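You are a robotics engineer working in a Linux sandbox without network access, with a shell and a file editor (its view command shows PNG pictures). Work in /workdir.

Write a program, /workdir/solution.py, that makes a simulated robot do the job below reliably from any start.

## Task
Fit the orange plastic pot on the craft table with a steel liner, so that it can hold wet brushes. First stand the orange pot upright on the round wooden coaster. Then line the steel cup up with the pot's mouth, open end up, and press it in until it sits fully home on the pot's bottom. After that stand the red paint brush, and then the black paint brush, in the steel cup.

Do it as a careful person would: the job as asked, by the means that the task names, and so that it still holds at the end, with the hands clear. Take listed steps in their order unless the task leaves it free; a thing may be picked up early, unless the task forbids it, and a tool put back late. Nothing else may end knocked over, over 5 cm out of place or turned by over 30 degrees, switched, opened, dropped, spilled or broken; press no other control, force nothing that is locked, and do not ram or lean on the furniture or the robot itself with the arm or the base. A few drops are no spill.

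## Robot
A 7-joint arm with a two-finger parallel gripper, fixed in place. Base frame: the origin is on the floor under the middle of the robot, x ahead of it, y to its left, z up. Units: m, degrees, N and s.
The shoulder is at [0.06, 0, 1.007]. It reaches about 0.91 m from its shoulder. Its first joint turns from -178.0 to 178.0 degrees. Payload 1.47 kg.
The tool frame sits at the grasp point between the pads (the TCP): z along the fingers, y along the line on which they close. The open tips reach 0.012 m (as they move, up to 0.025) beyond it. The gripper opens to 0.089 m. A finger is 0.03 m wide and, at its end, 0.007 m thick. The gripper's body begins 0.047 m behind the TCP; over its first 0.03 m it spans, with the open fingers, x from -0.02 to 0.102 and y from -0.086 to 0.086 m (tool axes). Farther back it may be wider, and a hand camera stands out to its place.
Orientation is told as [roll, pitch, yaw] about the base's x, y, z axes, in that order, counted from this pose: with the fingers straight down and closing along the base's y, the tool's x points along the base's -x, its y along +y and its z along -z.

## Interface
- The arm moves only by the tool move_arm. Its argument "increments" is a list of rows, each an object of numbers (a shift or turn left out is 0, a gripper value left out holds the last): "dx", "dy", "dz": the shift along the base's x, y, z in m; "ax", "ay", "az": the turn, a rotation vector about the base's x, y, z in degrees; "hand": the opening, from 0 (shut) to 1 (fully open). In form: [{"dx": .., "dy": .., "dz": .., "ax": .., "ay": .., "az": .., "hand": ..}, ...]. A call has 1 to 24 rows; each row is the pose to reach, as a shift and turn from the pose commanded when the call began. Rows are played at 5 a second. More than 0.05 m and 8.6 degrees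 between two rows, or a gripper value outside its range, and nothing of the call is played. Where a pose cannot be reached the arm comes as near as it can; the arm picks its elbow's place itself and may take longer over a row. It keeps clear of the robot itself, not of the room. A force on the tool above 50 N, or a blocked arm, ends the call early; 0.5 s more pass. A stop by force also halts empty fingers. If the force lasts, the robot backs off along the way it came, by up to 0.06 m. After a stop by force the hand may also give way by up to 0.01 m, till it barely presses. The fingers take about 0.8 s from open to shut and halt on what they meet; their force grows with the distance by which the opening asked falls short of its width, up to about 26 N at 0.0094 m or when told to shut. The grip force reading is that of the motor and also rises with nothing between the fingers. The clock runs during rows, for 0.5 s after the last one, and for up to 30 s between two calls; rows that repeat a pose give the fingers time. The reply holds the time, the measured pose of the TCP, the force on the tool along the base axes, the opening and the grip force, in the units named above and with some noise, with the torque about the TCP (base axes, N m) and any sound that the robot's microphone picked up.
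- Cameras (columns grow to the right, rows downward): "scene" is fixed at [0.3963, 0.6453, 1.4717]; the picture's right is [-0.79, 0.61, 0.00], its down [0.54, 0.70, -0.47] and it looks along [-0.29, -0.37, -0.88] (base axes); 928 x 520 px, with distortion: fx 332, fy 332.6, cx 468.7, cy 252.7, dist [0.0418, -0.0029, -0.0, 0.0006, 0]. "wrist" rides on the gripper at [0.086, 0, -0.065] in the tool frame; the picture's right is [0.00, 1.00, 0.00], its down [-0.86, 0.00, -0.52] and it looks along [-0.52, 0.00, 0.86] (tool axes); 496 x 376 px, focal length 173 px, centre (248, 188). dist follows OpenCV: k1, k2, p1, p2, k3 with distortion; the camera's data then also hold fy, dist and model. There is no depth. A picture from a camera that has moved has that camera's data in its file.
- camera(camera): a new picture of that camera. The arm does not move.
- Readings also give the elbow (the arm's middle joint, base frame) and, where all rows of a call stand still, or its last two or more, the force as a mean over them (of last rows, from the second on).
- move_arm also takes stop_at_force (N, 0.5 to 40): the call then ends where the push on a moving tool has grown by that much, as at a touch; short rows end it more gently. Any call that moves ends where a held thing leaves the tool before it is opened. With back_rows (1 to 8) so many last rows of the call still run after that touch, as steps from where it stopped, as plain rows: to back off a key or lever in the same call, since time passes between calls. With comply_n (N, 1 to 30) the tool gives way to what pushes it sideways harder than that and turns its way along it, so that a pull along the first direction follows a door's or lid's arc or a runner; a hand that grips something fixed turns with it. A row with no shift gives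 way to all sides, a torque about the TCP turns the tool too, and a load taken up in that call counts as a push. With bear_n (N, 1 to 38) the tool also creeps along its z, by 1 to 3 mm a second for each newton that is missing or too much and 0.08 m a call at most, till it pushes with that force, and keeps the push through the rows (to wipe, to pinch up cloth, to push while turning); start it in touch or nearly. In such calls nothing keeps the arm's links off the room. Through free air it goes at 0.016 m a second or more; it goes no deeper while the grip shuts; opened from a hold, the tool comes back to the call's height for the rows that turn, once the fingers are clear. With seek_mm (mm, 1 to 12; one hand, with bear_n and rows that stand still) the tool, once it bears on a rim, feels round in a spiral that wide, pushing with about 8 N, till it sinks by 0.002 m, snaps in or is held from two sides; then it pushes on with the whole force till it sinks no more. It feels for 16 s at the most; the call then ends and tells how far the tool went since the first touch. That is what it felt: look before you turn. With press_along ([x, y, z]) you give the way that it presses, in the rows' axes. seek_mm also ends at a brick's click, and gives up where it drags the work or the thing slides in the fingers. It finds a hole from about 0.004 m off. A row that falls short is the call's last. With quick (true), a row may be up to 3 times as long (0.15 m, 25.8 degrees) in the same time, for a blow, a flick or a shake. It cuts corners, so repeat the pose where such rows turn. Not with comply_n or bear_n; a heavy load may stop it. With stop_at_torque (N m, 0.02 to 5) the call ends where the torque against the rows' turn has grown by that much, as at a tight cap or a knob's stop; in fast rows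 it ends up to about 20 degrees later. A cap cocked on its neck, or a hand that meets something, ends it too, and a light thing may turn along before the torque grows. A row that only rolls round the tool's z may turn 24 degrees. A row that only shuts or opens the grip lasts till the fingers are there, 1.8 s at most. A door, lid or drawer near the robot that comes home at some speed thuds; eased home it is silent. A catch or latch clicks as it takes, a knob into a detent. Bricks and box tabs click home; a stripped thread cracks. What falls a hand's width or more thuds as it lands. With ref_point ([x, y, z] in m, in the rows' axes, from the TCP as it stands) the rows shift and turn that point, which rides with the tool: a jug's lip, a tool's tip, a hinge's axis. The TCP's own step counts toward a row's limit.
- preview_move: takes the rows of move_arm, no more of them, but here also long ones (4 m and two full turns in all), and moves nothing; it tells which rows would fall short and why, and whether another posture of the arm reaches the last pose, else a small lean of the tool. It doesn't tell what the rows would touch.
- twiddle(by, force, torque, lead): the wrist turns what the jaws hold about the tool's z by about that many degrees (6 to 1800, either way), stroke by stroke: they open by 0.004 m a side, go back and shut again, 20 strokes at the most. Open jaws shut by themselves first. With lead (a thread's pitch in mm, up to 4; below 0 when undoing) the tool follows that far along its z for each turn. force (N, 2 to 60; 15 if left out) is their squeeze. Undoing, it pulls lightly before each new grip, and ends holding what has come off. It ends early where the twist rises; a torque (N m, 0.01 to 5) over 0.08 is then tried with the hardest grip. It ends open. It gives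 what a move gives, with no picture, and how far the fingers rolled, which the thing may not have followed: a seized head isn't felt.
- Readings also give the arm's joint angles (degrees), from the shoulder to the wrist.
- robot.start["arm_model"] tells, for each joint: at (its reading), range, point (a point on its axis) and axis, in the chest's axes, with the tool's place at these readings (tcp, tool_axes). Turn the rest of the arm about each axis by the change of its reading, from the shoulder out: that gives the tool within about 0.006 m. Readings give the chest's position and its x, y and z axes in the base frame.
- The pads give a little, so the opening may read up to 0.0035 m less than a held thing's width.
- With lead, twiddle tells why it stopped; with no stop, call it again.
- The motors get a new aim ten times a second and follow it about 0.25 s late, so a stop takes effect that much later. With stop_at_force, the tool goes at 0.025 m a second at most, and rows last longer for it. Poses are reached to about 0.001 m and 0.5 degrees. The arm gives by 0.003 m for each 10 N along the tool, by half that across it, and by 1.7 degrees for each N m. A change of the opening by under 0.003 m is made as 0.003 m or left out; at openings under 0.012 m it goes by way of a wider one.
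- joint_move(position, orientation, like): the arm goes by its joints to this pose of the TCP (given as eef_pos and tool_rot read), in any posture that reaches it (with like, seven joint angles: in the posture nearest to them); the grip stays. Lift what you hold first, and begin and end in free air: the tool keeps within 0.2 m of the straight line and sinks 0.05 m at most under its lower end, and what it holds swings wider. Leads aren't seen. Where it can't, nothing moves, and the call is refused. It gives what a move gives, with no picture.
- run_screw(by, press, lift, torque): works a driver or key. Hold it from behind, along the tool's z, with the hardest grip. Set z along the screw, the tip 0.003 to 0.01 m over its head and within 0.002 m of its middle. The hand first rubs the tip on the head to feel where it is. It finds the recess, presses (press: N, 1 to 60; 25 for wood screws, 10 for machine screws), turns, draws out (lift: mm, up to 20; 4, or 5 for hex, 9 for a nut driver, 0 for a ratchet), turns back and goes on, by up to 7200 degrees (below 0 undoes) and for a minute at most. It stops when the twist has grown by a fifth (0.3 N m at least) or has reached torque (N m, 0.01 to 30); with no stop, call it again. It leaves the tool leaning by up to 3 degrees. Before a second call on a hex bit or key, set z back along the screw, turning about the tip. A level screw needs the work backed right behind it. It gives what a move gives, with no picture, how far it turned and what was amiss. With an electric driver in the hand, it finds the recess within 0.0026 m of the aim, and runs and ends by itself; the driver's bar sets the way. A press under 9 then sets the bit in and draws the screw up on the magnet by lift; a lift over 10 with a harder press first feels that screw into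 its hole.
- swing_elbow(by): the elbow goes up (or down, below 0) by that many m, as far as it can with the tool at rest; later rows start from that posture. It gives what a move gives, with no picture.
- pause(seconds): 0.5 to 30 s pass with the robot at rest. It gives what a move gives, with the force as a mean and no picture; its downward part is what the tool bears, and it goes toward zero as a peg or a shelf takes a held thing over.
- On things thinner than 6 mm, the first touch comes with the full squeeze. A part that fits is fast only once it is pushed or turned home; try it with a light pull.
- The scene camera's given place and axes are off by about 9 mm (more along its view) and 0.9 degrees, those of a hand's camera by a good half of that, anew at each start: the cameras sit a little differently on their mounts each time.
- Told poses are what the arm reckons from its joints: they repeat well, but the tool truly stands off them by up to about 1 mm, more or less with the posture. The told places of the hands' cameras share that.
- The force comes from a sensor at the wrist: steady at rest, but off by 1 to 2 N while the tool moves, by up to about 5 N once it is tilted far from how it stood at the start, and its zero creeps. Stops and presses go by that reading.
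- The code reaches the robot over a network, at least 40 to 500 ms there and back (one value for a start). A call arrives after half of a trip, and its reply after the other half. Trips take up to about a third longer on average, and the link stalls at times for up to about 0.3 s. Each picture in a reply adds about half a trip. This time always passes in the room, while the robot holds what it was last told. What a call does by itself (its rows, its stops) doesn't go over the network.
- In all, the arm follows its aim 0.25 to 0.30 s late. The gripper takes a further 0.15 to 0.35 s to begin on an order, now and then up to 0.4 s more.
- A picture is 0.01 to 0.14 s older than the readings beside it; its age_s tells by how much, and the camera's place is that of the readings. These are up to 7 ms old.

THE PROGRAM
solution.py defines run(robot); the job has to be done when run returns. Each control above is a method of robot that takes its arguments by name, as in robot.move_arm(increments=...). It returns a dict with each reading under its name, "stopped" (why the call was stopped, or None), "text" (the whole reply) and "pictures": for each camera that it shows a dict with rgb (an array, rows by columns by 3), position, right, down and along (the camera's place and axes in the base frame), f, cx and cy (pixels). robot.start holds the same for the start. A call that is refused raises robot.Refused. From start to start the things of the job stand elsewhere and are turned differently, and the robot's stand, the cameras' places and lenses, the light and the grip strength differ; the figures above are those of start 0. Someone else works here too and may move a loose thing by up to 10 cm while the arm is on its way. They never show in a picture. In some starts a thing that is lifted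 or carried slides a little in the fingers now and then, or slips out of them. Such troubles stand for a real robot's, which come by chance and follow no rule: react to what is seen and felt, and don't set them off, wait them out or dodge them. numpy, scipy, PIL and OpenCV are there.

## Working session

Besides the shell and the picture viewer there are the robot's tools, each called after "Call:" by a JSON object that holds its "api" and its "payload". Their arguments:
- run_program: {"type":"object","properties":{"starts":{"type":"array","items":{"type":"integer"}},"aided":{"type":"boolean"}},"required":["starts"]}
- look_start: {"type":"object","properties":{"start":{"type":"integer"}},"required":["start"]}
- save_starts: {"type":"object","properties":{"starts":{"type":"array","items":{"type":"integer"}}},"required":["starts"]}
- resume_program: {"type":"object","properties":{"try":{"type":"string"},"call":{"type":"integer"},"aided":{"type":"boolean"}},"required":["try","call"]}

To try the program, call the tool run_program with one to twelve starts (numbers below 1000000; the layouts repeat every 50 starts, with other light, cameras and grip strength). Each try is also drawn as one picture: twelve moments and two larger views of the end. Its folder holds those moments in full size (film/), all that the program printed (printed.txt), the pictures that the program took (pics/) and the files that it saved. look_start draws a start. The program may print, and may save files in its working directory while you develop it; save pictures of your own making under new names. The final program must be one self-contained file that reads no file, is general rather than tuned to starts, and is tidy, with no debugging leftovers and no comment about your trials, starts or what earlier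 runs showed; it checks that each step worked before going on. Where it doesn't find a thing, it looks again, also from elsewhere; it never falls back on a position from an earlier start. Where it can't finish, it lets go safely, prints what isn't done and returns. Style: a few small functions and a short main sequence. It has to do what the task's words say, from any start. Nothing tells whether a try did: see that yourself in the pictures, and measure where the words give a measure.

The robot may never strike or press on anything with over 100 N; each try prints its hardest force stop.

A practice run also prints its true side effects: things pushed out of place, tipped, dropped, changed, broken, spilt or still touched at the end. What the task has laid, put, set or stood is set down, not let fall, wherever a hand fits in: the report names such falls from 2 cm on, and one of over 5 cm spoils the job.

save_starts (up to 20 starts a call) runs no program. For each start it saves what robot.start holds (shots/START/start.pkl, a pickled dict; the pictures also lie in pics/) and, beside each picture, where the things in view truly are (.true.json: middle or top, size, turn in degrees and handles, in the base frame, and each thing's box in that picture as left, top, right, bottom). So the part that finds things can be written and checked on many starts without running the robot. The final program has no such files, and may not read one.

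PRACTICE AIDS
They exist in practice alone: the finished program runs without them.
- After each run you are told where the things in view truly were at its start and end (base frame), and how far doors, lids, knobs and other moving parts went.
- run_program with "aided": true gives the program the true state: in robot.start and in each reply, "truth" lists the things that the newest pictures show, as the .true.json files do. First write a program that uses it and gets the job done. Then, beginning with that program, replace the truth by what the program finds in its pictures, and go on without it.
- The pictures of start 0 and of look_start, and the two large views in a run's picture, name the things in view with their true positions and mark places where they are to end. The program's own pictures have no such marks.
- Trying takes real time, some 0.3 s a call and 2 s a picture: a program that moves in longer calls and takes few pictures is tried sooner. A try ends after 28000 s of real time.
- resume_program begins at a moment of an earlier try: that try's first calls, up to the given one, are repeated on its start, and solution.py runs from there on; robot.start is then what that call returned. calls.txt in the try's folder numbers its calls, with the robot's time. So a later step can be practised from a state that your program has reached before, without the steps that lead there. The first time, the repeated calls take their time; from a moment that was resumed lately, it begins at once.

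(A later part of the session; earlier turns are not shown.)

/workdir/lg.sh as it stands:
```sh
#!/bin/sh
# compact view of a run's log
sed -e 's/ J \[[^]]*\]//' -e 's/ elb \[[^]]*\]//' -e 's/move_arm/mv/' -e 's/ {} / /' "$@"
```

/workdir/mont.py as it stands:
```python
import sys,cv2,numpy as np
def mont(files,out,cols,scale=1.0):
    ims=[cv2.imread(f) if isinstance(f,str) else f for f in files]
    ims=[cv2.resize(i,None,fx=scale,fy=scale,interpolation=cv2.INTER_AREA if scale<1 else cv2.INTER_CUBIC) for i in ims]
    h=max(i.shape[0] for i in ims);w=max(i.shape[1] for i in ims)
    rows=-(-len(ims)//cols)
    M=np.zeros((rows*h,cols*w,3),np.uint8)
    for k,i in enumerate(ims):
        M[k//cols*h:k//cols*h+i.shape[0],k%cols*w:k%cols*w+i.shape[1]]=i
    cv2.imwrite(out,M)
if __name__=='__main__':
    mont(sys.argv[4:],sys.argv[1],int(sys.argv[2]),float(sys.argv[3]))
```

```bash
cd /workdir && cat src/f_plan.py src/g_steps.py; cat dev/log.py
```

```text
# ---------------------------------------------------------------- choosing poses

GRIP_DEPTH = {"pot": 0.028, "cup": 0.012}     # how far the fingertips reach down an upright vessel's wall
PINCH_GAP = 0.028                             # the opening with which the fingers come down round a brush


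def cheapest_first(options):
    """Those of the options (each a tuple, led by its cost) that can be had at all, in order."""
    return sorted((option for option in options if option[0] < np.inf), key=lambda option: option[0])


def crowding(room):
    """What it costs to have only this much room; infinite where it is too little."""
    return np.inf if room < 0.003 else 2000 * max(0.025 - room, 0)


def vessel_pose(kind, top, offset, tilt):
    axes = hand_axes(bearing(top) + offset, tilt)
    return top - GRIP_DEPTH[kind] * UP - tip_reach(2 * RADIUS[kind]) * axes[:, 2], axes


def best_heading(kind, top, tilt, lift, obstacles):
    """The cheapest way to hold a vessel at top and lift it: its cost and the heading's offset."""
    def cost(offset):
        pose = vessel_pose(kind, top, offset, tilt)
        return strain(*pose, lift) + crowding(hand_room([pose, backed(pose, 0.04)], FULL_GAP, obstacles))
    return min((cost(offset), offset) for offset in range(-90, 91, 15))


def plan_vessel(vessel, goal, lift, obstacles):
    """The one tilt and the two headings with which to take an upright vessel and to set it down at goal."""
    plans = []
    for tilt in range(0, 61, 5):
        (here, take), (there, put) = (best_heading(vessel.kind, top, tilt, height, obstacles)
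                                      for top, height in ((vessel.top, 0.04), (goal, lift)))
        plans.append((here + there + 0.5 * tilt, tilt, take, put))
    if min(plans)[0] == np.inf:
        raise Trouble(f"there is no way to carry the {NAME[vessel.kind]}")
    return min(plans)[1:]


def open_gap(kind):
    return PINCH_GAP if kind in BRUSHES else FULL_GAP


def pinch_pose(thing, grip, gap=None, height=0.0):
    """The pose for a grip (along, pitch, roll, spin) on a lying thing, or that much short of it.

    The fingertips reach down to the table beside a brush, and a little past a vessel's axis."""
    (along, pitch, roll, spin), gap = grip, gap or 2 * RADIUS[thing.kind]
    axes = turn(thing.axis, roll) @ hand_axes(compass(-thing.axis), pitch, spin)
    pose = thing.at(along) - tip_reach(gap) * axes[:, 2], axes
    return backed(pose, height + (tip_height(*pose, gap) / axes[2, 2] if thing.kind in BRUSHES else -0.013))


def raising_grips(kind):
    """Grips with which a lying thing can be turned upright."""
    if kind in BRUSHES:
        return product([0.135], range(-10, 41, 10), range(-20, 21, 5), (0, 180))
    return product([LENGTH[kind] - 0.024], (25, 30, 50, 55, 60), range(-40, 41, 10), (0, 180))


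def shifting_grips(kind):
    """Grips with which a lying thing can be laid elsewhere."""
    alongs = (0.06, 0.1, 0.135, 0.03, 0.16) if kind in BRUSHES else [LENGTH[kind] / 2]
    return product(alongs, range(-45, 46, 15), range(-32, 33, 4 if kind in BRUSHES else 16), (0, 180))


def grip_cost(thing, grip, obstacles):
    pose = pinch_pose(thing, grip)
    cost = strain(*pose, 0.03) + 0.05 * grip[3] + 300 * abs(grip[0] - LENGTH[thing.kind] / 2)
    if cost == np.inf:
        return cost
    room = hand_room([pose, backed(pose, 0.05)], open_gap(thing.kind), obstacles)
    return cost + crowding(room) + abs(grip[2]) * (1.0 if thing.kind in BRUSHES else 0.2)


def poses_for(held, goals, lift, obstacles, count):
    """The cheapest poses that bring a held thing down from this high to one of the goals, with their costs."""
    swings = [turn(UP, swing) @ frame_on(held.axis).T for swing in range(0, 360, 15)]
    axes = np.reshape([frame_on(goal.axis) @ swings for _, goal in goals], (-1, 3, 3))
    places = np.repeat([goal.foot for _, goal in goals], len(swings), axis=0) - axes @ held.foot
    costs = np.repeat([cost for cost, _ in goals], len(swings)) + strain(places, axes, lift) + 0.2 * tilt_of(axes)
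    chosen = []
    for cost, *pose in cheapest_first(zip(costs, places, axes)):
        if len(chosen) >= count and cost >= chosen[count - 1][0]:
            break
        if tilt_of(pose[1]) < 82 and tip_height(*pose, 2 * RADIUS[held.kind]) > -0.002:
            path = [backed(pose, 0.04)] + [raised(pose, height) for height in np.arange(0, lift, 0.03)]
            chosen = cheapest_first(chosen + [(cost + crowding(hand_room(path, open_gap(held.kind), obstacles)), pose)])
    return chosen[:count]


def plan_lying(thing, grips, goals, lift, obstacles):
    """Grips on a lying thing, each with the pose in which it then is at a goal, the cheapest first."""
    puts, plans = {}, []
    for cost, grip in cheapest_first((grip_cost(thing, grip, obstacles), grip) for grip in grips):
        unrolled = grip[:2] + grip[3:]
        if unrolled not in puts and len(puts) < 12:
            puts[unrolled] = poses_for(in_hand(thing, pinch_pose(thing, grip)), goals, lift, obstacles, 1)
        plans += [(cost + more, grip, pose) for more, pose in puts.get(unrolled, [])]
    return [plan[1:] for plan in cheapest_first(plans)]


def places_in_cup(scene, kind):
    """Ways for a brush to stand on the cup's floor, leaning almost on the pot's rim, with their costs.

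    A little chance goes into the costs, so that a second attempt does not repeat the first."""
    pot, others, places = scene["pot"], scene.obstacles(kind, *ROUNDS), []
    floor = pot.foot + CUP_FLOOR * UP
    for foot, rest in product([floor, *ring(floor, 0.007, 6), *ring(floor, 0.015, 12)], ring(pot.top, 0.028, 12)):
        brush = Thing(kind, foot, unit(rest - foot))
        way_down = np.vstack([brush.spheres() + [0, 0, height, 0] for height in np.arange(0, 0.15, 0.015)])
        cost = 1000 * apart(foot, floor) + 4000 * max(0.008 - room_between(way_down, others), 0)
        places.append((cost + np.random.uniform(0, 6), brush))
    return cheapest_first(places)[:80]


def places_on_table(scene, kind, standing):
    """Free places for a thing, upright or lying handy to be raised, with their costs."""
    obstacles, ground, places = scene.obstacles(kind), scene.ground, []
    spots = product(*(np.arange(low, high, 0.04) for low, high in zip(ground.min_bound, ground.max_bound)))
    for (x, y), swing in product(spots, [0] if standing else (-120, -90, -60, 60, 90, 120)):
        spot = np.array([x, y, TABLE])
        thing = Thing(kind, spot, UP) if standing else lying(kind, spot, bearing(spot) + swing)
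        shape = thing.spheres()
        outside = (shape[:, :2] @ ground.equations[:, :2].T + ground.equations[:, 2]).max()
        if outside < 0.01:
            pose = vessel_pose(kind, thing.top, 0, 15) if standing else pinch_pose(thing, (0.7 * LENGTH[kind], 25, 0, 180))
            cost = strain(*pose) + crowding(min(hand_room([pose], open_gap(kind), obstacles),
                                                room_between(shape, obstacles) - 0.02))
            places.append((cost + 300 * max(outside + 0.04, 0) + 50 * apart(spot, scene[kind].middle), thing))
    return cheapest_first(places)[:30]


# ---------------------------------------------------------------- the steps

def approach(scene, kind, pose):
    """Hover just short of the pose for a thing, and make sure from there that it has not moved."""
    was = scene[kind]
    scene.arm.travel(backed(pose, 0.05), scene.obstacles())
    if not scene.spot(kind, scene.picture()):
        raise Trouble(f"the {NAME[kind]} is no longer in its place")
    if max(np.linalg.norm(scene[kind].foot - was.foot), np.linalg.norm(scene[kind].top - was.top)) > 0.009:
        raise Trouble(f"the {NAME[kind]} has moved")
    return scene[kind]


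def close_in(arm, thing, pose, distance):
    """Feel the open fingers the last of the way round a vessel, and take it."""
    arm.line(backed(pose, distance))
    if arm.feel(pose, 3, 0.005):
        raise Trouble(f"the fingers met something at the {NAME[thing.kind]}")
    arm.take(thing)


def pinch_brush(arm, brush, grip):
    """Feel for the table on both sides of a brush, and take it; a rolled hand has to sink as it shuts."""
    arm.line(pinch_pose(brush, grip, PINCH_GAP, 0.02))
    for gap in (PINCH_GAP, 0.019, 0.013) if abs(grip[2]) > 5 else (PINCH_GAP,):
        if gap < PINCH_GAP:
            arm.open_to(gap)
        arm.feel(pinch_pose(brush, grip, gap, -0.004), 3, 0.002)
        if tip_height(*arm.pose, gap) > 0.004:
            raise Trouble(f"the fingers met something at the {NAME[brush.kind]}")
    if abs(grip[2]) > 15:
        arm.play([backed(arm.pose, -0.0012)])
    arm.take(brush)


def pick_upright(scene, kind, offset, tilt):
    arm = scene.arm
    vessel = approach(scene, kind, vessel_pose(kind, scene[kind].top, offset, tilt))
    close_in(arm, vessel, vessel_pose(kind, vessel.top, offset, tilt), GRIP_DEPTH[kind] + 0.012)
    arm.line(raised(arm.pose, 0.02), 0.01)


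def pick_lying(scene, kind, grip):
    arm = scene.arm
    arm.open_to(open_gap(kind))
    pose = pinch_pose(scene[kind], grip)
    if kind in BRUSHES:
        pinch_brush(arm, approach(scene, kind, pose), grip)
    else:
        arm.travel(backed(pose, 0.08), scene.obstacles())
        close_in(arm, scene[kind], pose, 0.065)
    arm.line(raised(arm.pose, 0.03), 0.01)


def lower(scene, pose, slack):
    """Let the held thing down till it rests at this pose, or at most slack over it, and let go."""
    arm, above = scene.arm, scene.arm.pose
    touched = arm.feel(raised(pose, -0.008), 2.5)
    print("lower", arm.held.kind, touched, round((arm.pose[0][2] - pose[0][2]) * 1e3, 1), np.round(posture(*pose), 2), arm.state["joint angles"])
    if not touched or arm.pose[0][2] > pose[0][2] + slack:
        arm.line(above)
        raise Trouble(f"the {NAME[arm.held.kind]} did not come to rest where it should")
    scene.things[arm.held.kind] = in_room(arm.held, arm.pose)
    arm.let_go()


def carry_upright(scene, kind, target, rise, lift):
    """Carry a vessel over a target, look whether that is still there, and let it down till its top is rise higher."""
    arm = scene.arm
    inside = [name for name in NAME if kind == "pot" and name != "coaster" and scene.at_pot(name)]
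    tilt, take, put = plan_vessel(scene[kind], scene[target].top + rise * UP, lift, scene.obstacles("pot", "cup"))
    pick_upright(scene, kind, take, tilt)
    for aside in 0.002 * tilt + np.array([0.07, 0.1, 0.07, 0.1]):
        was, obstacles = scene[target].top, scene.obstacles(kind, *inside)
        p, axes = raised(vessel_pose(kind, was + rise * UP, put, tilt), lift)
        look = p - aside * unit(axes[:, 0] * [1, 1, 0]), axes
        arm.travel(drawn_in(*at_level(look, max(p[2], arm.lowest(look, obstacles)))), obstacles)
        if scene.spot(target, scene.picture()) and apart(scene[target].top, was) < 0.008:
            pose = vessel_pose(kind, scene[target].top + rise * UP, put, tilt)
            arm.travel(raised(pose, lift), obstacles)
            return lower(scene, pose, GRIP_DEPTH[kind] + 0.003)
    raise Trouble(f"the {NAME[target]} is no longer in its place")


def carry_lying(scene, kind, grips, goals, lift):
    """Take a lying thing to one of the goals; tells whether there was a way."""
    arm, obstacles = scene.arm, scene.obstacles(kind)
    for grip, put in plan_lying(scene[kind], grips, goals, lift, obstacles)[:8]:
        take = pinch_pose(scene[kind], grip)
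        if arm.can_follow(arm.route(take, obstacles), sweep(raised(take, lift), put, 0.03)):
            break
    else:
        return False
    print("carry", kind, grip, np.round(posture(*take), 2), np.round(posture(*put), 2))
    pick_lying(scene, kind, grip)
    scene.picture()
    for _, put in poses_for(arm.held, goals, lift, obstacles, 8):
        route = arm.route(raised(put, lift), obstacles)
        if arm.can_follow(route, [put]):
            arm.follow(route)
            scene.picture()
            lower(scene, put, 0.025)
            return True
    raise Trouble(f"there is no way to set the {NAME[kind]} down")


def raise_up(scene, kind, goals, lift):
    """Stand a lying thing at one of the goals; if the arm cannot do that from where it lies, lay it handier."""
    if not (carry_lying(scene, kind, raising_grips(kind), goals, lift)
            or carry_lying(scene, kind, shifting_grips(kind), places_on_table(scene, kind, False), 0.03)):
        raise Trouble(f"the {NAME[kind]} is out of reach")


def stand_pot(scene):
    scene.locate("coaster")
    if not scene.locate("pot").stands:
        return raise_up(scene, "pot", places_on_table(scene, "pot", True), 0.03)
    carry_upright(scene, "pot", "coaster", LENGTH["pot"], 0.035)


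def press_cup(scene):
    """Push on the cup's rim with the shoulders of the half-open fingers till it sinks no more."""
    arm = scene.arm

    def pose_for(tilt):
        axes = hand_axes(bearing(scene["pot"].top), tilt)
        return scene["pot"].top - CUP_SINK * UP - 0.017 * axes[:, 2], axes

    tilt = next((t for t in range(0, 60, 3) if in_reach(*raised(pose_for(t), 0.03))), 60)
    approach(scene, "pot", backed(pose_for(tilt), 0.01))
    home = pose_for(tilt)
    arm.open_to(0.038)
    arm.line(raised(home, 0.03))
    for force in (15, 35):
        seated = arm.feel(raised(home, -0.035), force, 0.003) and abs(arm.pose[0][2] - home[0][2]) < 0.005
        print("press", tilt, force, seated, round((arm.pose[0][2] - home[0][2]) * 1e3, 1), arm.state["force"])
        if seated:
            break
    arm.line(raised(arm.pose, 0.004))
    arm.open_to(0.02)
    arm.line(raised(home, 0.05))
    if not seated:
        raise Trouble("the cup does not sit on the pot's bottom")
    scene.pressed = True


def line_pot(scene):
    """Let the cup down into the pot till the fingertips that hold it meet the pot's rim, then press it home."""
    if not scene.at_pot("cup") and not scene.locate("cup").stands:
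        return raise_up(scene, "cup", places_on_table(scene, "cup", True), 0.03)
    if not scene.at_pot("cup"):
        carry_upright(scene, "cup", "pot", GRIP_DEPTH["cup"], LENGTH["cup"] - GRIP_DEPTH["cup"] + 0.025)
    press_cup(scene)


def stand_brush(scene, kind):
    if not scene.locate(kind).stands:
        raise_up(scene, kind, places_in_cup(scene, kind), LENGTH["pot"] + 0.05)


def recover(scene):
    """Put back what the fingers still hold, note where a thing that slipped should be, and take the hand clear."""
    arm = scene.arm
    try:
        if arm.held and not arm.slipped:
            arm.travel(raised(arm.taken_at, 0.04), scene.obstacles(arm.held.kind))
    except Trouble as trouble:
        print(f"Putting it back: {trouble}.")
    if arm.held:
        thing, slipped = scene[arm.held.kind], arm.slipped
        thing.foot = thing.foot + (in_room(arm.held, arm.pose).middle - thing.middle) * [1, 1, 0]
        arm.held = None
        if not slipped:
            arm.feel(at_level(arm.pose, TABLE), 2.5)
            arm.open_to(arm.gap + 0.02)
    arm.play([backed(arm.pose, 0.03), drawn_in(*raised(backed(arm.pose, 0.05), 0.05))])


STEPS = (("stand the pot on the coaster", lambda scene: scene.at_pot("coaster", 0.012), stand_pot),
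         ("press the cup into the pot", lambda scene: scene.pressed, line_pot),
         ("stand the red brush in the cup", lambda scene: scene.at_pot("red"), lambda scene: stand_brush(scene, "red")),
         ("stand the black brush in the cup", lambda scene: scene.at_pot("black"), lambda scene: stand_brush(scene, "black")))


def run(robot):
    scene, left, troubles = Scene(Arm(robot)), STEPS, Counter()
    for _ in range(40):
        try:
            if scene.ground:
                scene.inspect()
            else:
                scene.calibrate()
            left = [step for step in STEPS if not step[1](scene)]
            if not left:
                print("Done.")
                return
            left[0][2](scene)
        except (Trouble, robot.Refused) as trouble:
            print(f"Trying to {left[0][0]}: {trouble}.")
            recover(scene)
            troubles[str(trouble)] += 1
            if troubles[str(trouble)] == 8:
                break
    print("Not done: " + "; ".join(step[0] for step in left) + ".")


# ---- development logging (not part of the final program)
import pickle as _pk
_run, _spot, _picture, _fit_mount = run, Scene.spot, Scene.picture, fit_mount
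_LOG, _PICS = [], []
def _log(*a): _LOG.append(' '.join(str(x) for x in a))
class _Rob:
    def __init__(s, r): s._r, s.start, s.Refused, s.n, s.truth, s.clock = r, r.start, r.Refused, 0, None, 0
    def __getattr__(s, k):
        def f(**kw):
            o = getattr(s._r, k)(**kw); s.n += 1
            if o.get('truth') and k == 'camera': s.truth = o['truth']
            s.clock = o.get('clock', s.clock)
            if k == 'camera': s.shot = o['pictures']['wrist']
            elif k == 'preview_move': _log(s.n, 'preview', o['text'][:300].replace('\n', ' '))
            else: _log(s.n, k, len(kw.get('increments', [])), {a: b for a, b in kw.items() if a not in ('increments', 'position', 'orientation', 'like')}, 't', o.get('clock'), o.get('eef_pos'), 'gap', o.get('finger_gap'), 'F', o.get('force'), 'J', o.get('joint angles'), 'elb', o.get('elbow'), o.get('stopped') or '', [l for l in o['text'].split('\n') if 'sound' in l or 'heard' in l] or '')
            return o
        return f
def _pic(self):
    p = _picture(self); r = self.arm.robot
    _PICS.append(dict(n=r.n, shot=r.shot, truth=r.truth, pose=self.arm.pose, gap=self.arm.gap, held=self.arm.held and vars(self.arm.held), mount=self.mount, things=dict((k, dict(vars(t))) for k, t in self.things.items())))
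    _log(r.n, 'PICTURE', len(_PICS) - 1)
    for t in (r.truth or []):
        if t['name'] in ('pencil cup', 'steel cup', 'wooden coaster', 'paint brush'):
            c = np.array(t['centre']); p0, R = self.arm.pose
            if self.arm.held and np.linalg.norm(c - p0) < .1: _log('     near hand', t['name'], np.round((c - p0) @ R, 4), 'off', np.round(1e3 * ((c - p0) @ R - self.arm.held.middle), 1), 'tilt', t.get('tilt'), 'want', round(np.degrees(np.arccos(min(1, in_room(self.arm.held, self.arm.pose).axis[2])))))
    return p
def _sp(self, kind, picture, *a):
    s = _spot(self, kind, picture, *a); e = ''
    if s and self.arm.robot.truth:
        nm = dict(pot='pencil cup', cup='steel cup', coaster='wooden coaster').get(kind, 'paint brush')
        e = 'err %.1f' % (1e3 * min([apart(np.array(t['centre']), s.thing.middle) for t in self.arm.robot.truth if t['name'] == nm] or [9]))
    _log('     spot', kind, s and '%.2f %s r%.1f' % (s.score, np.round(s.thing.middle, 4), s.radius * 1e3), (np.round(s.thing.axis, 2) if s and s.thing.axis[2] < 1 else ''), e)
    return s
def fit_mount(groups):
    m, r = _fit_mount(groups); _log('     mount', [len(g) for g in groups], np.round(m[:3] * 1e3, 1), np.round(m[3:], 2), round(r, 2)); return m, r
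Scene.spot, Scene.picture = _sp, _pic
_print = print
def print(*a):
    if a[0][0].isupper(): _print(*a)
    _log('>>>', *a)
def run(robot):
    try: _run(_Rob(robot))
    finally:
        open('log.txt', 'w').write('\n'.join(_LOG)); _pk.dump(_PICS, open('pics.pkl', 'wb'))
```

```bash
cd /workdir && ls runs/022_start78 && ./lg.sh runs/022_start78/log.txt | cut -c1-200 | head -230
```

```text
calls.txt
film.png
log.txt
printed.txt
solution.py
1 joint_move 0 t 3.6 [0.5782, -0.0001, 1.0406] gap 0.0888 F [-0.2, 0.0, 0.1]  
2 PICTURE 0
     spot pot None  
     spot coaster None  
     spot cup 1.00 [0.5264 0.3457 0.7775] r35.1  err 6.6
     spot red None  
     spot black None  
3 joint_move 0 t 5.8 [0.4837, 0.2979, 1.0408] gap 0.0888 F [0.5, 0.2, -0.3]  
4 PICTURE 1
     spot pot 1.00 [0.4997 0.5673 0.7875] r40.6  err 9.1
     spot coaster 0.90 [0.2734 0.4916 0.746 ] r54.5  err 5.8
     spot cup 1.00 [0.5261 0.344  0.7775] r35.1  err 5.0
     spot red 1.00 [0.4106 0.3074 0.7453] r0.0 [ 0.86 -0.51  0.  ] err 3.6
     spot black None  
5 joint_move 0 t 7.9 [0.2361, 0.4875, 1.0402] gap 0.0888 F [0.4, -0.1, -0.2]  
6 PICTURE 2
     spot pot 1.00 [0.5039 0.564  0.7875] r40.5  err 9.3
     spot coaster 0.93 [0.274  0.4907 0.746 ] r53.7  err 5.1
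     spot cup 1.00 [0.5286 0.3415 0.7775] r35.4  err 5.8
     spot red None  
     spot black 0.99 [0.2468 0.6953 0.7453] r0.0 [0.83 0.56 0.  ] err 6.5
7 joint_move 0 t 10.4 [0.4402, 0.623, 0.9689] gap 0.0888 F [0.5, 0.2, -0.3]  
8 PICTURE 3
     spot pot 1.00 [0.5027 0.5546 0.7875] r40.9  err 8.1
9 joint_move 0 t 13.7 [0.5701, 0.51, 0.9693] gap 0.0888 F [0.5, 0.3, -0.2]  
10 PICTURE 4
     spot pot 1.00 [0.4908 0.5626 0.7875] r40.6  err 6.3
     mount [4, 3, 2] [1.3 4.  6.1] [-0.24 -0.1  -0.02] 1.22
11 mv 4 t 15.2 [0.57, 0.5097, 1.0403] gap 0.0888 F [0.4, -0.1, -0.1]  
12 mv 18 t 19.5 [0.2375, 0.4067, 1.0413] gap 0.0888 F [0.2, 0.2, -0.3]  
13 PICTURE 5
     spot coaster 0.89 [0.2727 0.4855 0.746 ] r53.0  err 0.9
14 joint_move 0 t 21.3 [0.4355, 0.4898, 1.0398] gap 0.0888 F [0.6, -0.1, -0.3]  
15 PICTURE 6
     spot pot 1.00 [0.4964 0.5579 0.7875] r40.1  err 1.2
16 mv 11 t 24.4 [0.4919, 0.5531, 0.8733] gap 0.0888 F [0.1, 0.0, -0.1]  
17 mv 2 t 25.4 [0.4934, 0.5535, 0.8716] gap 0.0888 F [0.3, 0.1, 0.1]  
18 PICTURE 7
     spot pot 1.00 [0.4966 0.558  0.7875] r40.0  err 1.2
19 mv 2 t 26.5 [0.4934, 0.5542, 0.8626] gap 0.0888 F [0.3, 0.2, 0.0]  
20 mv 10 {'stop_at_force': 3} t 29.1 [0.4955, 0.5566, 0.8226] gap 0.0888 F [0.1, 0.0, 0.2]  
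21 mv 1 t 31.3 [0.4957, 0.5571, 0.8231] gap 0.0788 F [0.7, 1.1, 1.8]  
22 mv 4 t 32.7 [0.4956, 0.5569, 0.842] gap 0.0788 F [0.0, 0.1, -1.5]  
23 mv 19 t 37.2 [0.2406, 0.411, 0.8699] gap 0.0788 F [0.3, 0.4, -1.6]  
24 PICTURE 8
     near hand pencil cup [-0.0012 -0.0005  0.0359] off [ 0.7 -0.6  0.4] tilt 0 want 0
     spot coaster 0.94 [0.2727 0.4853 0.746 ] r53.1  err 1.0
25 mv 7 t 39.3 [0.272, 0.484, 0.8695] gap 0.0788 F [0.2, -0.1, -1.0]  
26 mv 12 {'stop_at_force': 2.5} t 42.0 [0.2727, 0.4843, 0.8352] gap 0.0788 F [0.0, -0.1, -0.1] stopped in row 11: the force on the tool changed by as much as was asked; the commanded pose now lies on 
>>> lower pot True 0.8 [ 0.44  0.   38.29 -0.  ] [59.1, 18.0, 7.5, 118.7, -3.8, 38.5, 3.0]
27 mv 1 t 43.2 [0.2727, 0.4843, 0.8352] gap 0.0888 F [0.0, 0.0, 0.0]  
28 mv 4 t 44.6 [0.2705, 0.48, 0.8855] gap 0.0888 F [0.3, 0.4, -0.2]  
29 mv 6 t 46.4 [0.2703, 0.4796, 1.0404] gap 0.0888 F [0.2, -0.1, 0.0]  
30 mv 7 t 48.5 [0.2205, 0.3654, 1.0406] gap 0.0888 F [0.5, 0.1, 0.1]  
31 PICTURE 9
     spot pot 1.00 [0.2737 0.4854 0.7995] r40.1  err 0.9
     spot coaster 0.82 [0.2725 0.4822 0.746 ] r52.2  err 3.8
32 joint_move 0 t 50.7 [0.4532, 0.2907, 1.041] gap 0.0888 F [0.6, 0.3, -0.2]  
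33 PICTURE 10
     spot cup 1.00 [0.5221 0.3395 0.7775] r34.6  err 1.0
34 mv 8 t 53.2 [0.5214, 0.3397, 0.8704] gap 0.0888 F [0.1, 0.3, 0.4]  
35 PICTURE 11
     spot cup 0.96 [0.5227 0.3395 0.7775] r35.1  err 0.6
36 mv 3 t 54.5 [0.5227, 0.3393, 0.8464] gap 0.0888 F [0.2, 0.3, 0.4]  
37 mv 6 {'stop_at_force': 3} t 56.3 [0.5227, 0.3394, 0.821] gap 0.0888 F [0.2, 0.1, 0.3]  
38 mv 1 t 58.3 [0.5227, 0.3394, 0.8213] gap 0.0689 F [0.1, -0.1, 0.3]  
39 mv 4 t 59.7 [0.5232, 0.3398, 0.8413] gap 0.0689 F [0.2, 0.2, -0.4]  
40 mv 23 t 62.5 [0.3738, 0.406, 0.8537] gap 0.0239 F [0.0, 0.3, 0.2] stopped in row 11: the held thing left the tool; the commanded pose is now the measured one ['heard: thud']
>>> Trying to press the cup into the pot: the steel cup slipped out of the fingers.
41 mv 4 t 63.9 [0.3736, 0.4057, 0.9536] gap 0.0 F [0.2, 0.0, 0.1]  
42 mv 1 t 65.7 [0.3736, 0.4058, 0.9536] gap 0.0884 F [0.3, 0.1, 0.0]  
43 mv 4 t 67.1 [0.3733, 0.4057, 1.0406] gap 0.0884 F [0.1, 0.4, 0.2]  
44 mv 10 t 69.8 [0.2204, 0.3647, 1.0409] gap 0.0884 F [0.5, 0.4, 0.1]  
45 PICTURE 12
     spot pot 1.00 [0.2734 0.4859 0.7995] r40.2  err 0.4
     spot coaster 0.71 [0.2721 0.4828 0.746 ] r52.3  err 3.2
46 mv 6 t 71.8 [0.3175, 0.3335, 1.0406] gap 0.0884 F [0.3, 0.2, 0.1]  
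47 PICTURE 13
     spot cup 0.82 [0.3549 0.3403 0.7715] r0.0 [-0.65 -0.75  0.09] err 2.9
48 joint_move 0 t 75.7 [0.3797, 0.3686, 0.9708] gap 0.0884 F [0.8, 0.4, 0.2]  
49 PICTURE 14
     spot cup None  
50 mv 3 t 77.3 [0.3793, 0.3688, 1.0405] gap 0.0884 F [0.4, 0.1, -0.1]  
51 mv 9 t 79.7 [0.3677, 0.177, 1.0407] gap 0.0884 F [0.5, -0.1, -0.1]  
52 PICTURE 15
     spot cup 0.88 [0.3559 0.3425 0.7715] r0.0 [-0.65 -0.75  0.09] err 0.5
53 joint_move 0 t 81.9 [0.3799, 0.3709, 0.9707] gap 0.0884 F [0.6, 0.1, -0.1]  
54 PICTURE 16
     spot cup None  
55 mv 4 t 83.6 [0.3801, 0.3706, 1.0408] gap 0.0884 F [0.6, -0.1, 0.1]  
56 joint_move 0 t 85.1 [0.1925, 0.3314, 1.0404] gap 0.0884 F [0.9, 0.0, 0.1]  
57 PICTURE 17
     spot cup 0.86 [0.3559 0.3414 0.7715] r0.0 [-0.62 -0.78  0.09] err 1.6
58 joint_move 0 t 87.4 [0.3779, 0.3716, 0.9707] gap 0.0884 F [0.1, 0.6, -0.1]  
59 PICTURE 18
     spot cup None  
60 mv 4 t 89.2 [0.3781, 0.3719, 1.0412] gap 0.0884 F [0.6, 0.2, -0.1]  
61 joint_move 0 t 91.1 [0.2104, 0.1734, 1.0406] gap 0.0884 F [0.6, 0.3, -0.2]  
62 PICTURE 19
     spot cup 0.90 [0.3555 0.3408 0.7715] r0.0 [-0.64 -0.76  0.09] err 2.2
63 joint_move 0 t 93.8 [0.3797, 0.3702, 0.971] gap 0.0884 F [0.4, -0.3, -0.1]  
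64 PICTURE 20
     spot cup None  
65 mv 3 t 95.3 [0.3789, 0.3697, 1.0404] gap 0.0884 F [0.8, 0.0, -0.1]  
66 joint_move 0 t 97.6 [0.2377, 0.4869, 1.041] gap 0.0884 F [0.8, 0.0, 0.0]  
67 PICTURE 21
     spot cup None  
68 joint_move 0 t 100.3 [0.4854, 0.2966, 1.0407] gap 0.0884 F [0.4, 0.1, -0.1]  
69 PICTURE 22
     spot cup None  
70 mv 10 t 103.9 [0.2863, 0.3024, 1.0404] gap 0.0884 F [0.7, 0.2, -0.1]  
71 PICTURE 23
     spot cup 0.90 [0.3557 0.3413 0.7715] r0.0 [-0.61 -0.79  0.09] err 1.7
72 mv 4 t 106.6 [0.2958, 0.2723, 1.041] gap 0.0884 F [0.7, 0.2, -0.1]  
73 PICTURE 24
     spot cup 0.91 [0.3556 0.3411 0.7715] r0.0 [-0.63 -0.77  0.09] err 2.0
74 joint_move 0 t 109.2 [0.3785, 0.3713, 0.9707] gap 0.0884 F [0.5, 0.4, 0.0]  
75 PICTURE 25
     spot cup None  
76 mv 4 t 110.9 [0.379, 0.371, 1.0408] gap 0.0884 F [0.9, -0.1, -0.2]  
77 mv 10 t 113.6 [0.3682, 0.1782, 1.0403] gap 0.0884 F [0.7, 0.2, 0.0]  
78 PICTURE 26
     spot cup 0.89 [0.356  0.3429 0.7715] r0.0 [-0.66 -0.75  0.09] err 0.1
79 joint_move 0 t 115.8 [0.3806, 0.3719, 0.9708] gap 0.0884 F [-0.1, -0.1, -0.2]  
80 PICTURE 27
     spot cup None  
81 mv 3 t 117.5 [0.3807, 0.3711, 1.0407] gap 0.0884 F [0.8, -0.3, -0.1]  
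82 joint_move 0 t 118.9 [0.1927, 0.3316, 1.0408] gap 0.0884 F [1.0, 0.4, -0.1]  
83 PICTURE 28
     spot cup 0.87 [0.356  0.3415 0.7715] r0.0 [-0.6  -0.79  0.09] err 1.5
84 joint_move 0 t 121.3 [0.3775, 0.3723, 0.9702] gap 0.0884 F [1.0, -0.1, 0.1]  
85 PICTURE 29
     spot cup None  
86 mv 4 t 123.0 [0.3773, 0.3729, 1.0408] gap 0.0884 F [0.7, -0.4, -0.3]  
87 joint_move 0 t 124.9 [0.2102, 0.1737, 1.04] gap 0.0884 F [0.6, 0.2, 0.1]  
88 PICTURE 30
     spot cup 0.89 [0.3542 0.3407 0.7715] r0.0 [-0.64 -0.76  0.09] err 2.9
89 joint_move 0 t 127.6 [0.3784, 0.3695, 0.9705] gap 0.0884 F [0.6, -0.2, 0.2]  
90 PICTURE 31
     spot cup None  
>>> Trying to press the cup into the pot: the steel cup is not to be found.
91 mv 4 t 129.4 [0.3615, 0.3508, 1.0645] gap 0.0884 F [0.6, -0.1, -0.1]  
92 mv 8 t 131.6 [0.221, 0.3649, 1.0405] gap 0.0884 F [0.6, -0.1, 0.2]  
93 PICTURE 32
     spot pot 1.00 [0.2733 0.4857 0.7995] r40.1  err 0.4
     spot coaster 0.73 [0.2725 0.4834 0.746 ] r52.7  err 2.7
94 mv 7 t 133.8 [0.2941, 0.2715, 1.0399] gap 0.0884 F [0.3, 0.1, -0.1]  
95 PICTURE 33
     spot cup 0.92 [0.3561 0.3412 0.7715] r0.0 [-0.62 -0.78  0.09] err 1.8
96 joint_move 0 t 136.0 [0.3777, 0.3715, 0.9706] gap 0.0884 F [0.2, -0.3, -0.5]  
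97 PICTURE 34
     spot cup None  
98 mv 4 t 137.7 [0.3782, 0.3715, 1.0407] gap 0.0884 F [0.5, -0.1, -0.2]  
99 mv 10 t 140.4 [0.3682, 0.1784, 1.0406] gap 0.0884 F [0.4, 0.0, 0.0]  
100 PICTURE 35
     spot cup 0.88 [0.356  0.3425 0.7715] r0.0 [-0.66 -0.74  0.09] err 0.5
101 joint_move 0 t 142.6 [0.3818, 0.3707, 0.9704] gap 0.0884 F [0.4, -0.3, 0.1]  
102 PICTURE 36
     spot cup None  
103 mv 4 t 144.4 [0.3816, 0.3694, 1.0418] gap 0.0884 F [0.6, 0.0, 0.0]  
104 mv 2 t 145.3 [0.3821, 0.3719, 1.0402] gap 0.0884 F [0.6, -0.1, 0.0]  
105 joint_move 0 t 146.8 [0.1927, 0.3311, 1.0398] gap 0.0884 F [0.7, -0.2, -0.3]  
106 PICTURE 37
     spot cup 0.87 [0.3564 0.3416 0.7715] r0.0 [-0.61 -0.79  0.09] err 1.5
107 joint_move 0 t 149.4 [0.3778, 0.3729, 0.9708] gap 0.0884 F [0.6, -0.2, -0.3]  
108 PICTURE 38
     spot cup None  
109 mv 3 t 151.0 [0.3774, 0.372, 1.0404] gap 0.0884 F [0.6, -0.2, -0.3]  
110 joint_move 0 t 152.8 [0.2106, 0.1742, 1.041] gap 0.0884 F [0.5, -0.1, -0.2]  
111 PICTURE 39
     spot cup 0.89 [0.3547 0.3415 0.7715] r0.0 [-0.66 -0.75  0.09] err 2.0
112 joint_move 0 t 155.6 [0.3796, 0.3701, 0.9702] gap 0.0884 F [0.5, -0.1, 0.1]  
113 PICTURE 40
     spot cup None  
114 mv 4 t 157.3 [0.3801, 0.3693, 1.0418] gap 0.0884 F [0.4, 0.0, -0.1]  
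115 joint_move 0 t 159.5 [0.2371, 0.487, 1.0406] gap 0.0884 F [0.7, -0.1, 0.0]  
116 PICTURE 41
     spot cup None  
117 joint_move 0 t 162.2 [0.4845, 0.2965, 1.0404] gap 0.0884 F [0.5, -0.1, -0.2]  
118 PICTURE 42
     spot cup None  
119 mv 10 t 165.7 [0.2873, 0.3019, 1.0413] gap 0.0884 F [1.0, -0.1, -0.1]  
120 PICTURE 43
     spot cup 0.91 [0.3559 0.3408 0.7715] r0.0 [-0.63 -0.77  0.09] err 2.2
121 mv 4 t 168.3 [0.2954, 0.2716, 1.0399] gap 0.0884 F [0.2, -0.2, 0.0]  
122 PICTURE 44
     spot cup 0.90 [0.3557 0.3411 0.7715] r0.0 [-0.62 -0.78  0.09] err 1.9
123 joint_move 0 t 170.9 [0.3784, 0.3715, 0.9709] gap 0.0884 F [0.4, -0.3, -0.2]  
124 PICTURE 45
     spot cup None  
125 mv 3 t 172.4 [0.3781, 0.3712, 1.0409] gap 0.0884 F [0.7, -0.3, 0.1]  
126 mv 10 t 175.1 [0.3679, 0.1785, 1.0401] gap 0.0884 F [0.6, 0.0, -0.1]  
127 PICTURE 46
     spot cup 0.89 [0.3561 0.3425 0.7715] r0.0 [-0.66 -0.74  0.09] err 0.5
128 joint_move 0 t 177.4 [0.382, 0.3702, 0.9708] gap 0.0884 F [0.3, -0.2, -0.2]  
129 PICTURE 47
     spot cup None  
130 mv 3 t 178.9 [0.3819, 0.3701, 1.0406] gap 0.0884 F [0.5, -0.1, -0.5]  
131 joint_move 0 t 180.6 [0.193, 0.3319, 1.0409] gap 0.0884 F [1.1, 0.3, -0.2]  
132 PICTURE 48
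     spot cup 0.85 [0.3561 0.3414 0.7715] r0.0 [-0.62 -0.78  0.09] err 1.6
133 joint_move 0 t 182.8 [0.3777, 0.3722, 0.9711] gap 0.0884 F [0.3, -0.2, -0.5]  
134 PICTURE 49
     spot cup None  
135 mv 3 t 184.4 [0.3782, 0.3715, 1.0404] gap 0.0884 F [0.8, 0.1, -0.5]  
136 joint_move 0 t 186.3 [0.2106, 0.174, 1.0406] gap 0.0884 F [0.8, -0.2, -0.3]  
137 PICTURE 50
     spot cup 0.89 [0.3557 0.341  0.7715] r0.0 [-0.65 -0.75  0.09] err 2.0
138 joint_move 0 t 189.0 [0.3807, 0.3699, 0.9705] gap 0.0884 F [0.4, -0.1, -0.4]  
139 PICTURE 51
     spot cup None  
>>> Trying to press the cup into the pot: the steel cup is not to be found.
140 mv 4 t 190.8 [0.3642, 0.3502, 1.0644] gap 0.0884 F [0.8, -0.1, -0.5]  
141 mv 8 t 193.1 [0.2195, 0.3647, 1.0405] gap 0.0884 F [0.8, 0.0, -0.2]  
142 PICTURE 52
     spot pot 1.00 [0.2735 0.4857 0.7995] r40.1  err 0.6
     spot coaster 0.67 [0.2724 0.4829 0.746 ] r52.5  err 3.2
143 mv 7 t 195.3 [0.2963, 0.2715, 1.0399] gap 0.0884 F [0.5, 0.0, -0.3]  
144 PICTURE 53
     spot cup 0.91 [0.3555 0.3413 0.7715] r0.0 [-0.62 -0.78  0.09] err 1.8
145 joint_move 0 t 197.5 [0.378, 0.372, 0.9713] gap 0.0884 F [0.8, -0.2, -0.2]  
146 PICTURE 54
     spot cup None  
147 mv 3 t 199.2 [0.3781, 0.3714, 1.0402] gap 0.0884 F [0.4, -0.2, -0.3]  
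148 mv 10 t 201.8 [0.3682, 0.1783, 1.0407] gap 0.0884 F [0.6, 0.1, -0.6]  
149 PICTURE 55
     spot cup 0.89 [0.3562 0.3425 0.7715] r0.0 [-0.67 -0.74  0.09] err 0.5
150 joint_move 0 t 204.2 [0.3817, 0.3707, 0.9702] gap 0.0884 F [0.5, 0.1, -0.4]  
151 PICTURE 56
     spot cup None  
```

```bash
cd /workdir && cat pv.py off.py ed.py t10.py
```

```text
import sys,pickle,cv2,numpy as np
from mont import mont
# pv.py out cols scale run:idx,idx ...
ims=[]
for a in sys.argv[4:]:
    d,ix=a.split(':'); import glob; d=glob.glob('runs/%s*'%d)[0] if '_' not in d else 'runs/'+d
    P=pickle.load(open(d+'/pics.pkl','rb'))
    for i in ix.split(','):
        im=P[int(i)]['shot']['rgb'][:,:,::-1].copy(); cv2.putText(im,d[5:]+' #'+i,(3,14),0,.45,(0,255,0),1); ims.append(im)
mont(ims,sys.argv[1],int(sys.argv[2]),float(sys.argv[3]))
import glob,pickle,json,sys,time
exec(''.join(open(f).read() for f in sorted(glob.glob('/workdir/src/[a-g]_*.py'))))
def conv(v): return upright(v['kind'],v['top']) if 'top' in v else Thing(v['kind'],v.get('end',v.get('foot')),v['axis'])
class FakeArm:
    def __init__(s,p): s.pose,s.gap,s.held,s.robot,s.p=p['pose'],p['gap'],p.get('held') and conv(p['held']),s,p
    def camera(s,camera): return {'pictures':{'wrist':s.p['shot']}}
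def scene_at(p):
    sc=Scene(FakeArm(p)); sc.mount=p['mount']
    for k,v in p['things'].items(): sc.things[k]=conv(v)
    return sc,sc.picture()
def pics(d): return pickle.load(open(glob.glob('/workdir/runs/'+d)[0]+'/pics.pkl','rb'))
def layout(st):
    T=json.load(open(f'/workdir/shots/{st}/pics/000_scene.true.json'))['things']
    sc=Scene(None)
    for k,t in zip(NAME,T):
        c=np.array(t['centre'])
        sc.things[k]=Thing(k,np.array([*c[:2],TABLE]),UP) if k in ROUNDS else lying(k,c,t['yaw'])
    sc.ground=ConvexHull(sc.obstacles()[:,:2]); return sc
def sub(f,a,b):
    f='/workdir/src/'+f; s=open(f).read(); assert s.count(a)==1,(f,a[:60],s.count(a)); open(f,'w').write(s.replace(a,b))
from off import *
L=[('014_start3',range(12,20),'cup'),('015_start6',range(13,20),'cup')]+[('016_start%d'%s,range(-7,0),'pot' if s==10 else 'cup') for s in (0,1,2,4,10,13,16,19)]
_min=minimize; R=[]
def minimize(*a,**k):
    r=_min(*a,**k); R.append(r); return r
_ft=fit_tipped
def fit_tipped(*a):
    R.clear(); s=_ft(*a) or Sighting(lying('cup',np.zeros(3),0),0,None); b=min(R,key=lambda r:r.fun); s.flip=1-min([r.fun for r in R if np.cos(np.radians(15*(r.x[2]-b.x[2])))<.5]+[1]); s.raw=1-b.fun; return s
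import off; off.minimize=minimize; off.fit_tipped=fit_tipped
for d,ix,k in L:
    P=pics(d); print(d)
    for i in ix:
        sc,pic=scene_at(P[i]); t=[t for t in P[i]['truth'] if t['name']==dict(cup='steel cup',pot='pencil cup')[k]]
        if not t or t[0]['tilt']<45: continue
        c=np.array(t[0]['centre']); t0=time.time()
        F=list(find_tipped(pic,k,pic.place,.3))
        T=[s for s in F if apart(s.thing.middle,c)<.03]; N=[s for s in F if apart(s.thing.middle,c)>=.03]; n=max(N,key=lambda s:s.score,default=None)
        print('  ',i,'off %2.0f h %.2f'%(np.degrees(np.arctan2(apart(c,pic.place),pic.place[2]-c[2])),pic.place[2]-TABLE),['%.2f %.2f(flip %.2f) err %.1f h%.0f ax%.0f'%(s.score,s.raw,s.flip,1e3*apart(s.thing.middle,c),compass(s.thing.axis),np.degrees(np.arcsin(s.thing.axis@unit(pic.place-c)))) for s in T],n and 'false %.2f %s'%(n.score,np.round(n.thing.middle[:2],2)),'%.1fs'%(time.time()-t0))
```

```bash
cd /workdir && cat runs/022_start78/printed.txt; ./lg.sh runs/022_start78/log.txt | grep -n -E ">>>|heard|stopped" | cut -c1-220; echo; cat runs/022_start73/printed.txt;  ./lg.sh runs/022_start73/log.txt | grep -E ">>>|heard|spot|PICT" | cut -c1-120 | sed -n 25,200p; ls runs/022_start73
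```

```text
Trying to press the cup into the pot: the steel cup slipped out of the fingers.
Trying to press the cup into the pot: the steel cup is not to be found.
Trying to press the cup into the pot: the steel cup is not to be found.
Trying to press the cup into the pot: the steel cup is not to be found.
Trying to press the cup into the pot: the steel cup is not to be found.
Trying to press the cup into the pot: the steel cup is not to be found.
Trying to press the cup into the pot: the steel cup is not to be found.
Trying to press the cup into the pot: the steel cup is not to be found.
Trying to press the cup into the pot: the steel cup is no longer in its place.
Trying to press the cup into the pot: the steel cup is not to be found.
Not done: press the cup into the pot; stand the red brush in the cup; stand the black brush in the cup.
49:26 mv 12 {'stop_at_force': 2.5} t 42.0 [0.2727, 0.4843, 0.8352] gap 0.0788 F [0.0, -0.1, -0.1] stopped in row 11: the force on the tool changed by as much as was asked; the commanded pose now lies on the row's line, a
50:>>> lower pot True 0.8 [ 0.44  0.   38.29 -0.  ] [59.1, 18.0, 7.5, 118.7, -3.8, 38.5, 3.0]
68:40 mv 23 t 62.5 [0.3738, 0.406, 0.8537] gap 0.0239 F [0.0, 0.3, 0.2] stopped in row 11: the held thing left the tool; the commanded pose is now the measured one ['heard: thud']
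69:>>> Trying to press the cup into the pot: the steel cup slipped out of the fingers.
141:>>> Trying to press the cup into the pot: the steel cup is not to be found.
212:>>> Trying to press the cup into the pot: the steel cup is not to be found.
283:>>> Trying to press the cup into the pot: the steel cup is not to be found.
353:>>> Trying to press the cup into the pot: the steel cup is not to be found.
424:>>> Trying to press the cup into the pot: the steel cup is not to be found.
494:>>> Trying to press the cup into the pot: the steel cup is not to be found.
564:>>> Trying to press the cup into the pot: the steel cup is not to be found.
597:>>> Trying to press the cup into the pot: the steel cup is no longer in its place.
669:>>> Trying to press the cup into the pot: the steel cup is not to be found.
671:>>> Not done: press the cup into the pot; stand the red brush in the cup; stand the black brush in the cup.

Trying to stand the pot on the coaster: the orange pot is no longer in its place.
Trying to stand the black brush in the cup: the black brush is no longer in its place.
Trying to stand the black brush in the cup: the black brush is no longer in its place.
Trying to stand the black brush in the cup: the black brush is no longer in its place.
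Done.
     spot pot 1.00 [0.3359 0.6464 0.7875] r39.9  err 0.5
22 PICTURE 8
     spot coaster 0.94 [0.5488 0.5883 0.746 ] r52.9  err 0.3
24 PICTURE 9
     spot pot 0.95 [0.3357 0.6467 0.7875] r39.8  err 0.8
27 PICTURE 10
     spot pot 1.00 [0.3359 0.6457 0.7875] r40.3  err 0.3
33 PICTURE 11
     spot coaster 0.71 [0.5493 0.5876 0.746 ] r53.0  err 0.5
>>> lower pot True -0.4 [ 0.63  0.   52.05  0.  ] [51.3, 59.2, -2.2, 53.3, 2.4, 52.6, -1.1]
40 PICTURE 12
     spot pot 0.81 [0.5494 0.5887 0.7995] r39.9  err 0.9
     spot coaster 0.73 [0.5484 0.5887 0.746 ] r55.0  err 0.9
42 PICTURE 13
     spot cup 1.00 [0.4473 0.3843 0.7775] r34.8  err 0.7
44 PICTURE 14
     spot cup 0.91 [0.4469 0.384  0.7775] r35.1  err 1.1
50 PICTURE 15
     spot pot 0.99 [0.55   0.5889 0.7995] r40.0  err 0.9
>>> lower cup True 5.8 [ 0.61  0.   44.27 -0.  ] [-110.8, -55.9, 146.4, 62.7, 35.2, 49.5, -15.8]
56 PICTURE 16
     spot pot 0.96 [0.5499 0.5891 0.7995] r40.1  err 1.0
>>> press 15 15 True 0.2 [-0.7, -0.9, 1.9]
67 PICTURE 17
     spot pot 0.83 [0.5501 0.5903 0.7995] r40.5  err 1.0
     spot coaster 0.76 [0.5485 0.5878 0.746 ] r54.3  err 0.6
     spot cup 1.00 [0.5501 0.5903 0.7935] r0.0  err 1.0
69 PICTURE 18
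     spot red 1.00 [0.6199 0.2973 0.7453] r0.0 [0.96 0.28 0.  ] err 1.1
>>> carry red (0.135, 0, 0, 180) [ 0.59 -0.   55.58 11.02] [   0.62   85.49   63.06 -111.43]
75 PICTURE 19
     spot red 1.00 [0.6205 0.297  0.7453] r0.0 [0.96 0.28 0.  ] err 0.5
80 PICTURE 20
83 PICTURE 21
>>> lower red True 3.2 [   0.62   85.46   63.1  -110.96] [10.1, 75.8, 59.7, 62.5, 24.1, 39.9, -94.7]
91 PICTURE 22
     spot pot 0.69 [0.5498 0.5903 0.7995] r40.6  err 1.3
     spot coaster 0.67 [0.5478 0.5888 0.746 ] r54.8  err 1.4
     spot cup 0.72 [0.5498 0.5903 0.7935] r0.0  err 1.3
     spot red 0.94 [0.5469 0.622  0.8469] r0.0 [-0.04  0.46  0.89] err 2.0
93 PICTURE 23
     spot black 1.00 [0.2083 0.6085 0.7453] r0.0 [-0.75  0.66  0.  ] err 0.8
>>> carry black (0.135, 10, 0, 0) [  0.59  -9.4   62.33 128.43] [ 0.62 80.12 78.93 53.27]
98 PICTURE 24
     spot black 1.00 [0.2077 0.6081 0.7453] r0.0 [-0.75  0.66  0.  ] err 1.6
104 PICTURE 25
107 PICTURE 26
>>> lower black True 2.7 [ 0.56 95.47 65.65 41.93] [20.3, 50.7, 22.8, 82.4, 81.8, 54.4, 42.3]
115 PICTURE 27
     spot pot 0.64 [0.5498 0.59   0.7995] r40.7  err 1.2
     spot coaster 0.69 [0.5475 0.5881 0.746 ] r54.5  err 1.5
     spot cup 0.73 [0.5498 0.59   0.7935] r0.0  err 1.2
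     spot red 0.93 [0.5471 0.6217 0.8469] r0.0 [-0.05  0.46  0.89] err 1.7
     spot black 0.60 [0.3637 0.3339 0.7453] r0.0 [-0.15  0.99  0.  ] err 299.7
117 PICTURE 28
     spot black None  
119 PICTURE 29
     spot black None  
121 PICTURE 30
     spot black None  
123 PICTURE 31
     spot black None  
125 PICTURE 32
     spot black 0.88 [0.5162 0.5899 0.8571] r0.0 [-0.14 -0.01  0.99] err 4.8
127 PICTURE 33
     spot black None  
129 PICTURE 34
     spot black None  
131 PICTURE 35
     spot black 0.93 [0.5163 0.5881 0.8571] r0.0 [-0.14 -0.02  0.99] err 4.8
133 PICTURE 36
     spot pot 0.55 [0.5495 0.5902 0.7995] r40.5  err 1.5
     spot coaster 0.84 [0.5483 0.586  0.746 ] r52.8  err 2.1
     spot cup 0.67 [0.5495 0.5902 0.7935] r0.0  err 1.5
     spot red 0.94 [0.547  0.6219 0.8469] r0.0 [-0.05  0.46  0.89] err 1.9
     spot black 0.71 [0.2948 0.3828 0.7453] r0.0 [0.99 0.15 0.  ] err 306.1
136 PICTURE 37
     spot black None  
138 PICTURE 38
     spot black None  
140 PICTURE 39
     spot black None  
142 PICTURE 40
     spot black None  
144 PICTURE 41
     spot black 0.88 [0.516  0.5911 0.8571] r0.0 [-0.13 -0.02  0.99] err 5.4
146 PICTURE 42
     spot black None  
148 PICTURE 43
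     spot black None  
150 PICTURE 44
     spot black 0.81 [0.5161 0.5896 0.8571] r0.0 [-0.13  0.03  0.99] err 4.9
152 PICTURE 45
     spot pot 0.64 [0.5501 0.5902 0.7995] r40.6  err 0.9
     spot coaster 0.73 [0.5484 0.5859 0.746 ] r52.5  err 2.2
     spot cup 0.72 [0.5501 0.5902 0.7935] r0.0  err 0.9
     spot red 0.95 [0.5472 0.622  0.8472] r0.0 [-0.05  0.45  0.89] err 2.1
     spot black 0.75 [0.3637 0.3263 0.7453] r0.0 [-0.03  1.    0.  ] err 306.1
154 PICTURE 46
     spot black None  
156 PICTURE 47
     spot black None  
158 PICTURE 48
     spot black None  
160 PICTURE 49
     spot black None  
162 PICTURE 50
     spot black 0.87 [0.5167 0.5875 0.8571] r0.0 [-0.13 -0.02  0.99] err 4.6
164 PICTURE 51
     spot black None  
166 PICTURE 52
     spot black 0.60 [0.2759 0.3967 0.7453] r0.0 [0.94 0.34 0.  ] err 311.5
>>> carry black (0.135, 20, 0, 180) [ 0.48 12.86 58.81 25.46] [   0.59   79.43   44.93 -100.68]
170 PICTURE 53
     spot black None  
>>> Trying to stand the black brush in the cup: the black brush is no longer in its place.
175 PICTURE 54
     spot pot 0.67 [0.5498 0.59   0.7995] r40.7  err 1.2
     spot coaster 0.73 [0.5481 0.5856 0.746 ] r52.4  err 2.5
     spot cup 0.73 [0.5498 0.59   0.7935] r0.0  err 1.2
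     spot red 0.93 [0.5471 0.6217 0.8468] r0.0 [-0.05  0.46  0.89] err 1.7
177 PICTURE 55
     spot black None  
179 PICTURE 56
     spot black None  
181 PICTURE 57
     spot black None  
183 PICTURE 58
     spot black None  
185 PICTURE 59
     spot black None  
187 PICTURE 60
     spot black 0.85 [0.5163 0.5888 0.8571] r0.0 [-0.14 -0.02  0.99] err 4.7
189 PICTURE 61
     spot black None  
191 PICTURE 62
     spot black 0.88 [0.5163 0.5881 0.8571] r0.0 [-0.14 -0.02  0.99] err 4.8
193 PICTURE 63
     spot pot 0.62 [0.5499 0.59   0.7995] r40.6  err 1.1
     spot coaster 0.87 [0.5486 0.5861 0.746 ] r52.8  err 1.9
     spot cup 0.70 [0.5499 0.59   0.7935] r0.0  err 1.1
     spot red 0.93 [0.547  0.6218 0.847 ] r0.0 [-0.05  0.45  0.89] err 1.8
     spot black 0.64 [0.3643 0.3275 0.7453] r0.0 [-0.06  1.    0.  ] err 304.9
195 PICTURE 64
     spot black None  
197 PICTURE 65
     spot black None  
199 PICTURE 66
     spot black None  
201 PICTURE 67
     spot black None  
203 PICTURE 68
     spot black 0.82 [0.5165 0.5897 0.8572] r0.0 [-0.13  0.    0.99] err 4.5
205 PICTURE 69
     spot black None  
207 PICTURE 70
     spot black None  
209 PICTURE 71
     spot black 0.81 [0.5166 0.5898 0.8571] r0.0 [-0.13  0.04  0.99] err 4.5
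211 PICTURE 72
     spot pot 0.64 [0.5498 0.5902 0.7995] r40.8  err 1.2
     spot coaster 0.74 [0.548  0.5888 0.746 ] r55.0  err 1.2
     spot cup 0.73 [0.5498 0.5902 0.7935] r0.0  err 1.2
     spot red 0.94 [0.5471 0.622  0.847 ] r0.0 [-0.05  0.45  0.89] err 2.0
     spot black 0.60 [0.3646 0.3302 0.7453] r0.0 [-0.13  0.99  0.  ] err 302.4
213 PICTURE 73
     spot black None  
215 PICTURE 74
     spot black None  
217 PICTURE 75
     spot black None  
219 PICTURE 76
     spot black None  
221 PICTURE 77
     spot black 0.83 [0.5165 0.5884 0.8572] r0.0 [-0.13 -0.01  0.99] err 4.5
223 PICTURE 78
calls.txt
film.png
log.txt
printed.txt
solution.py
```

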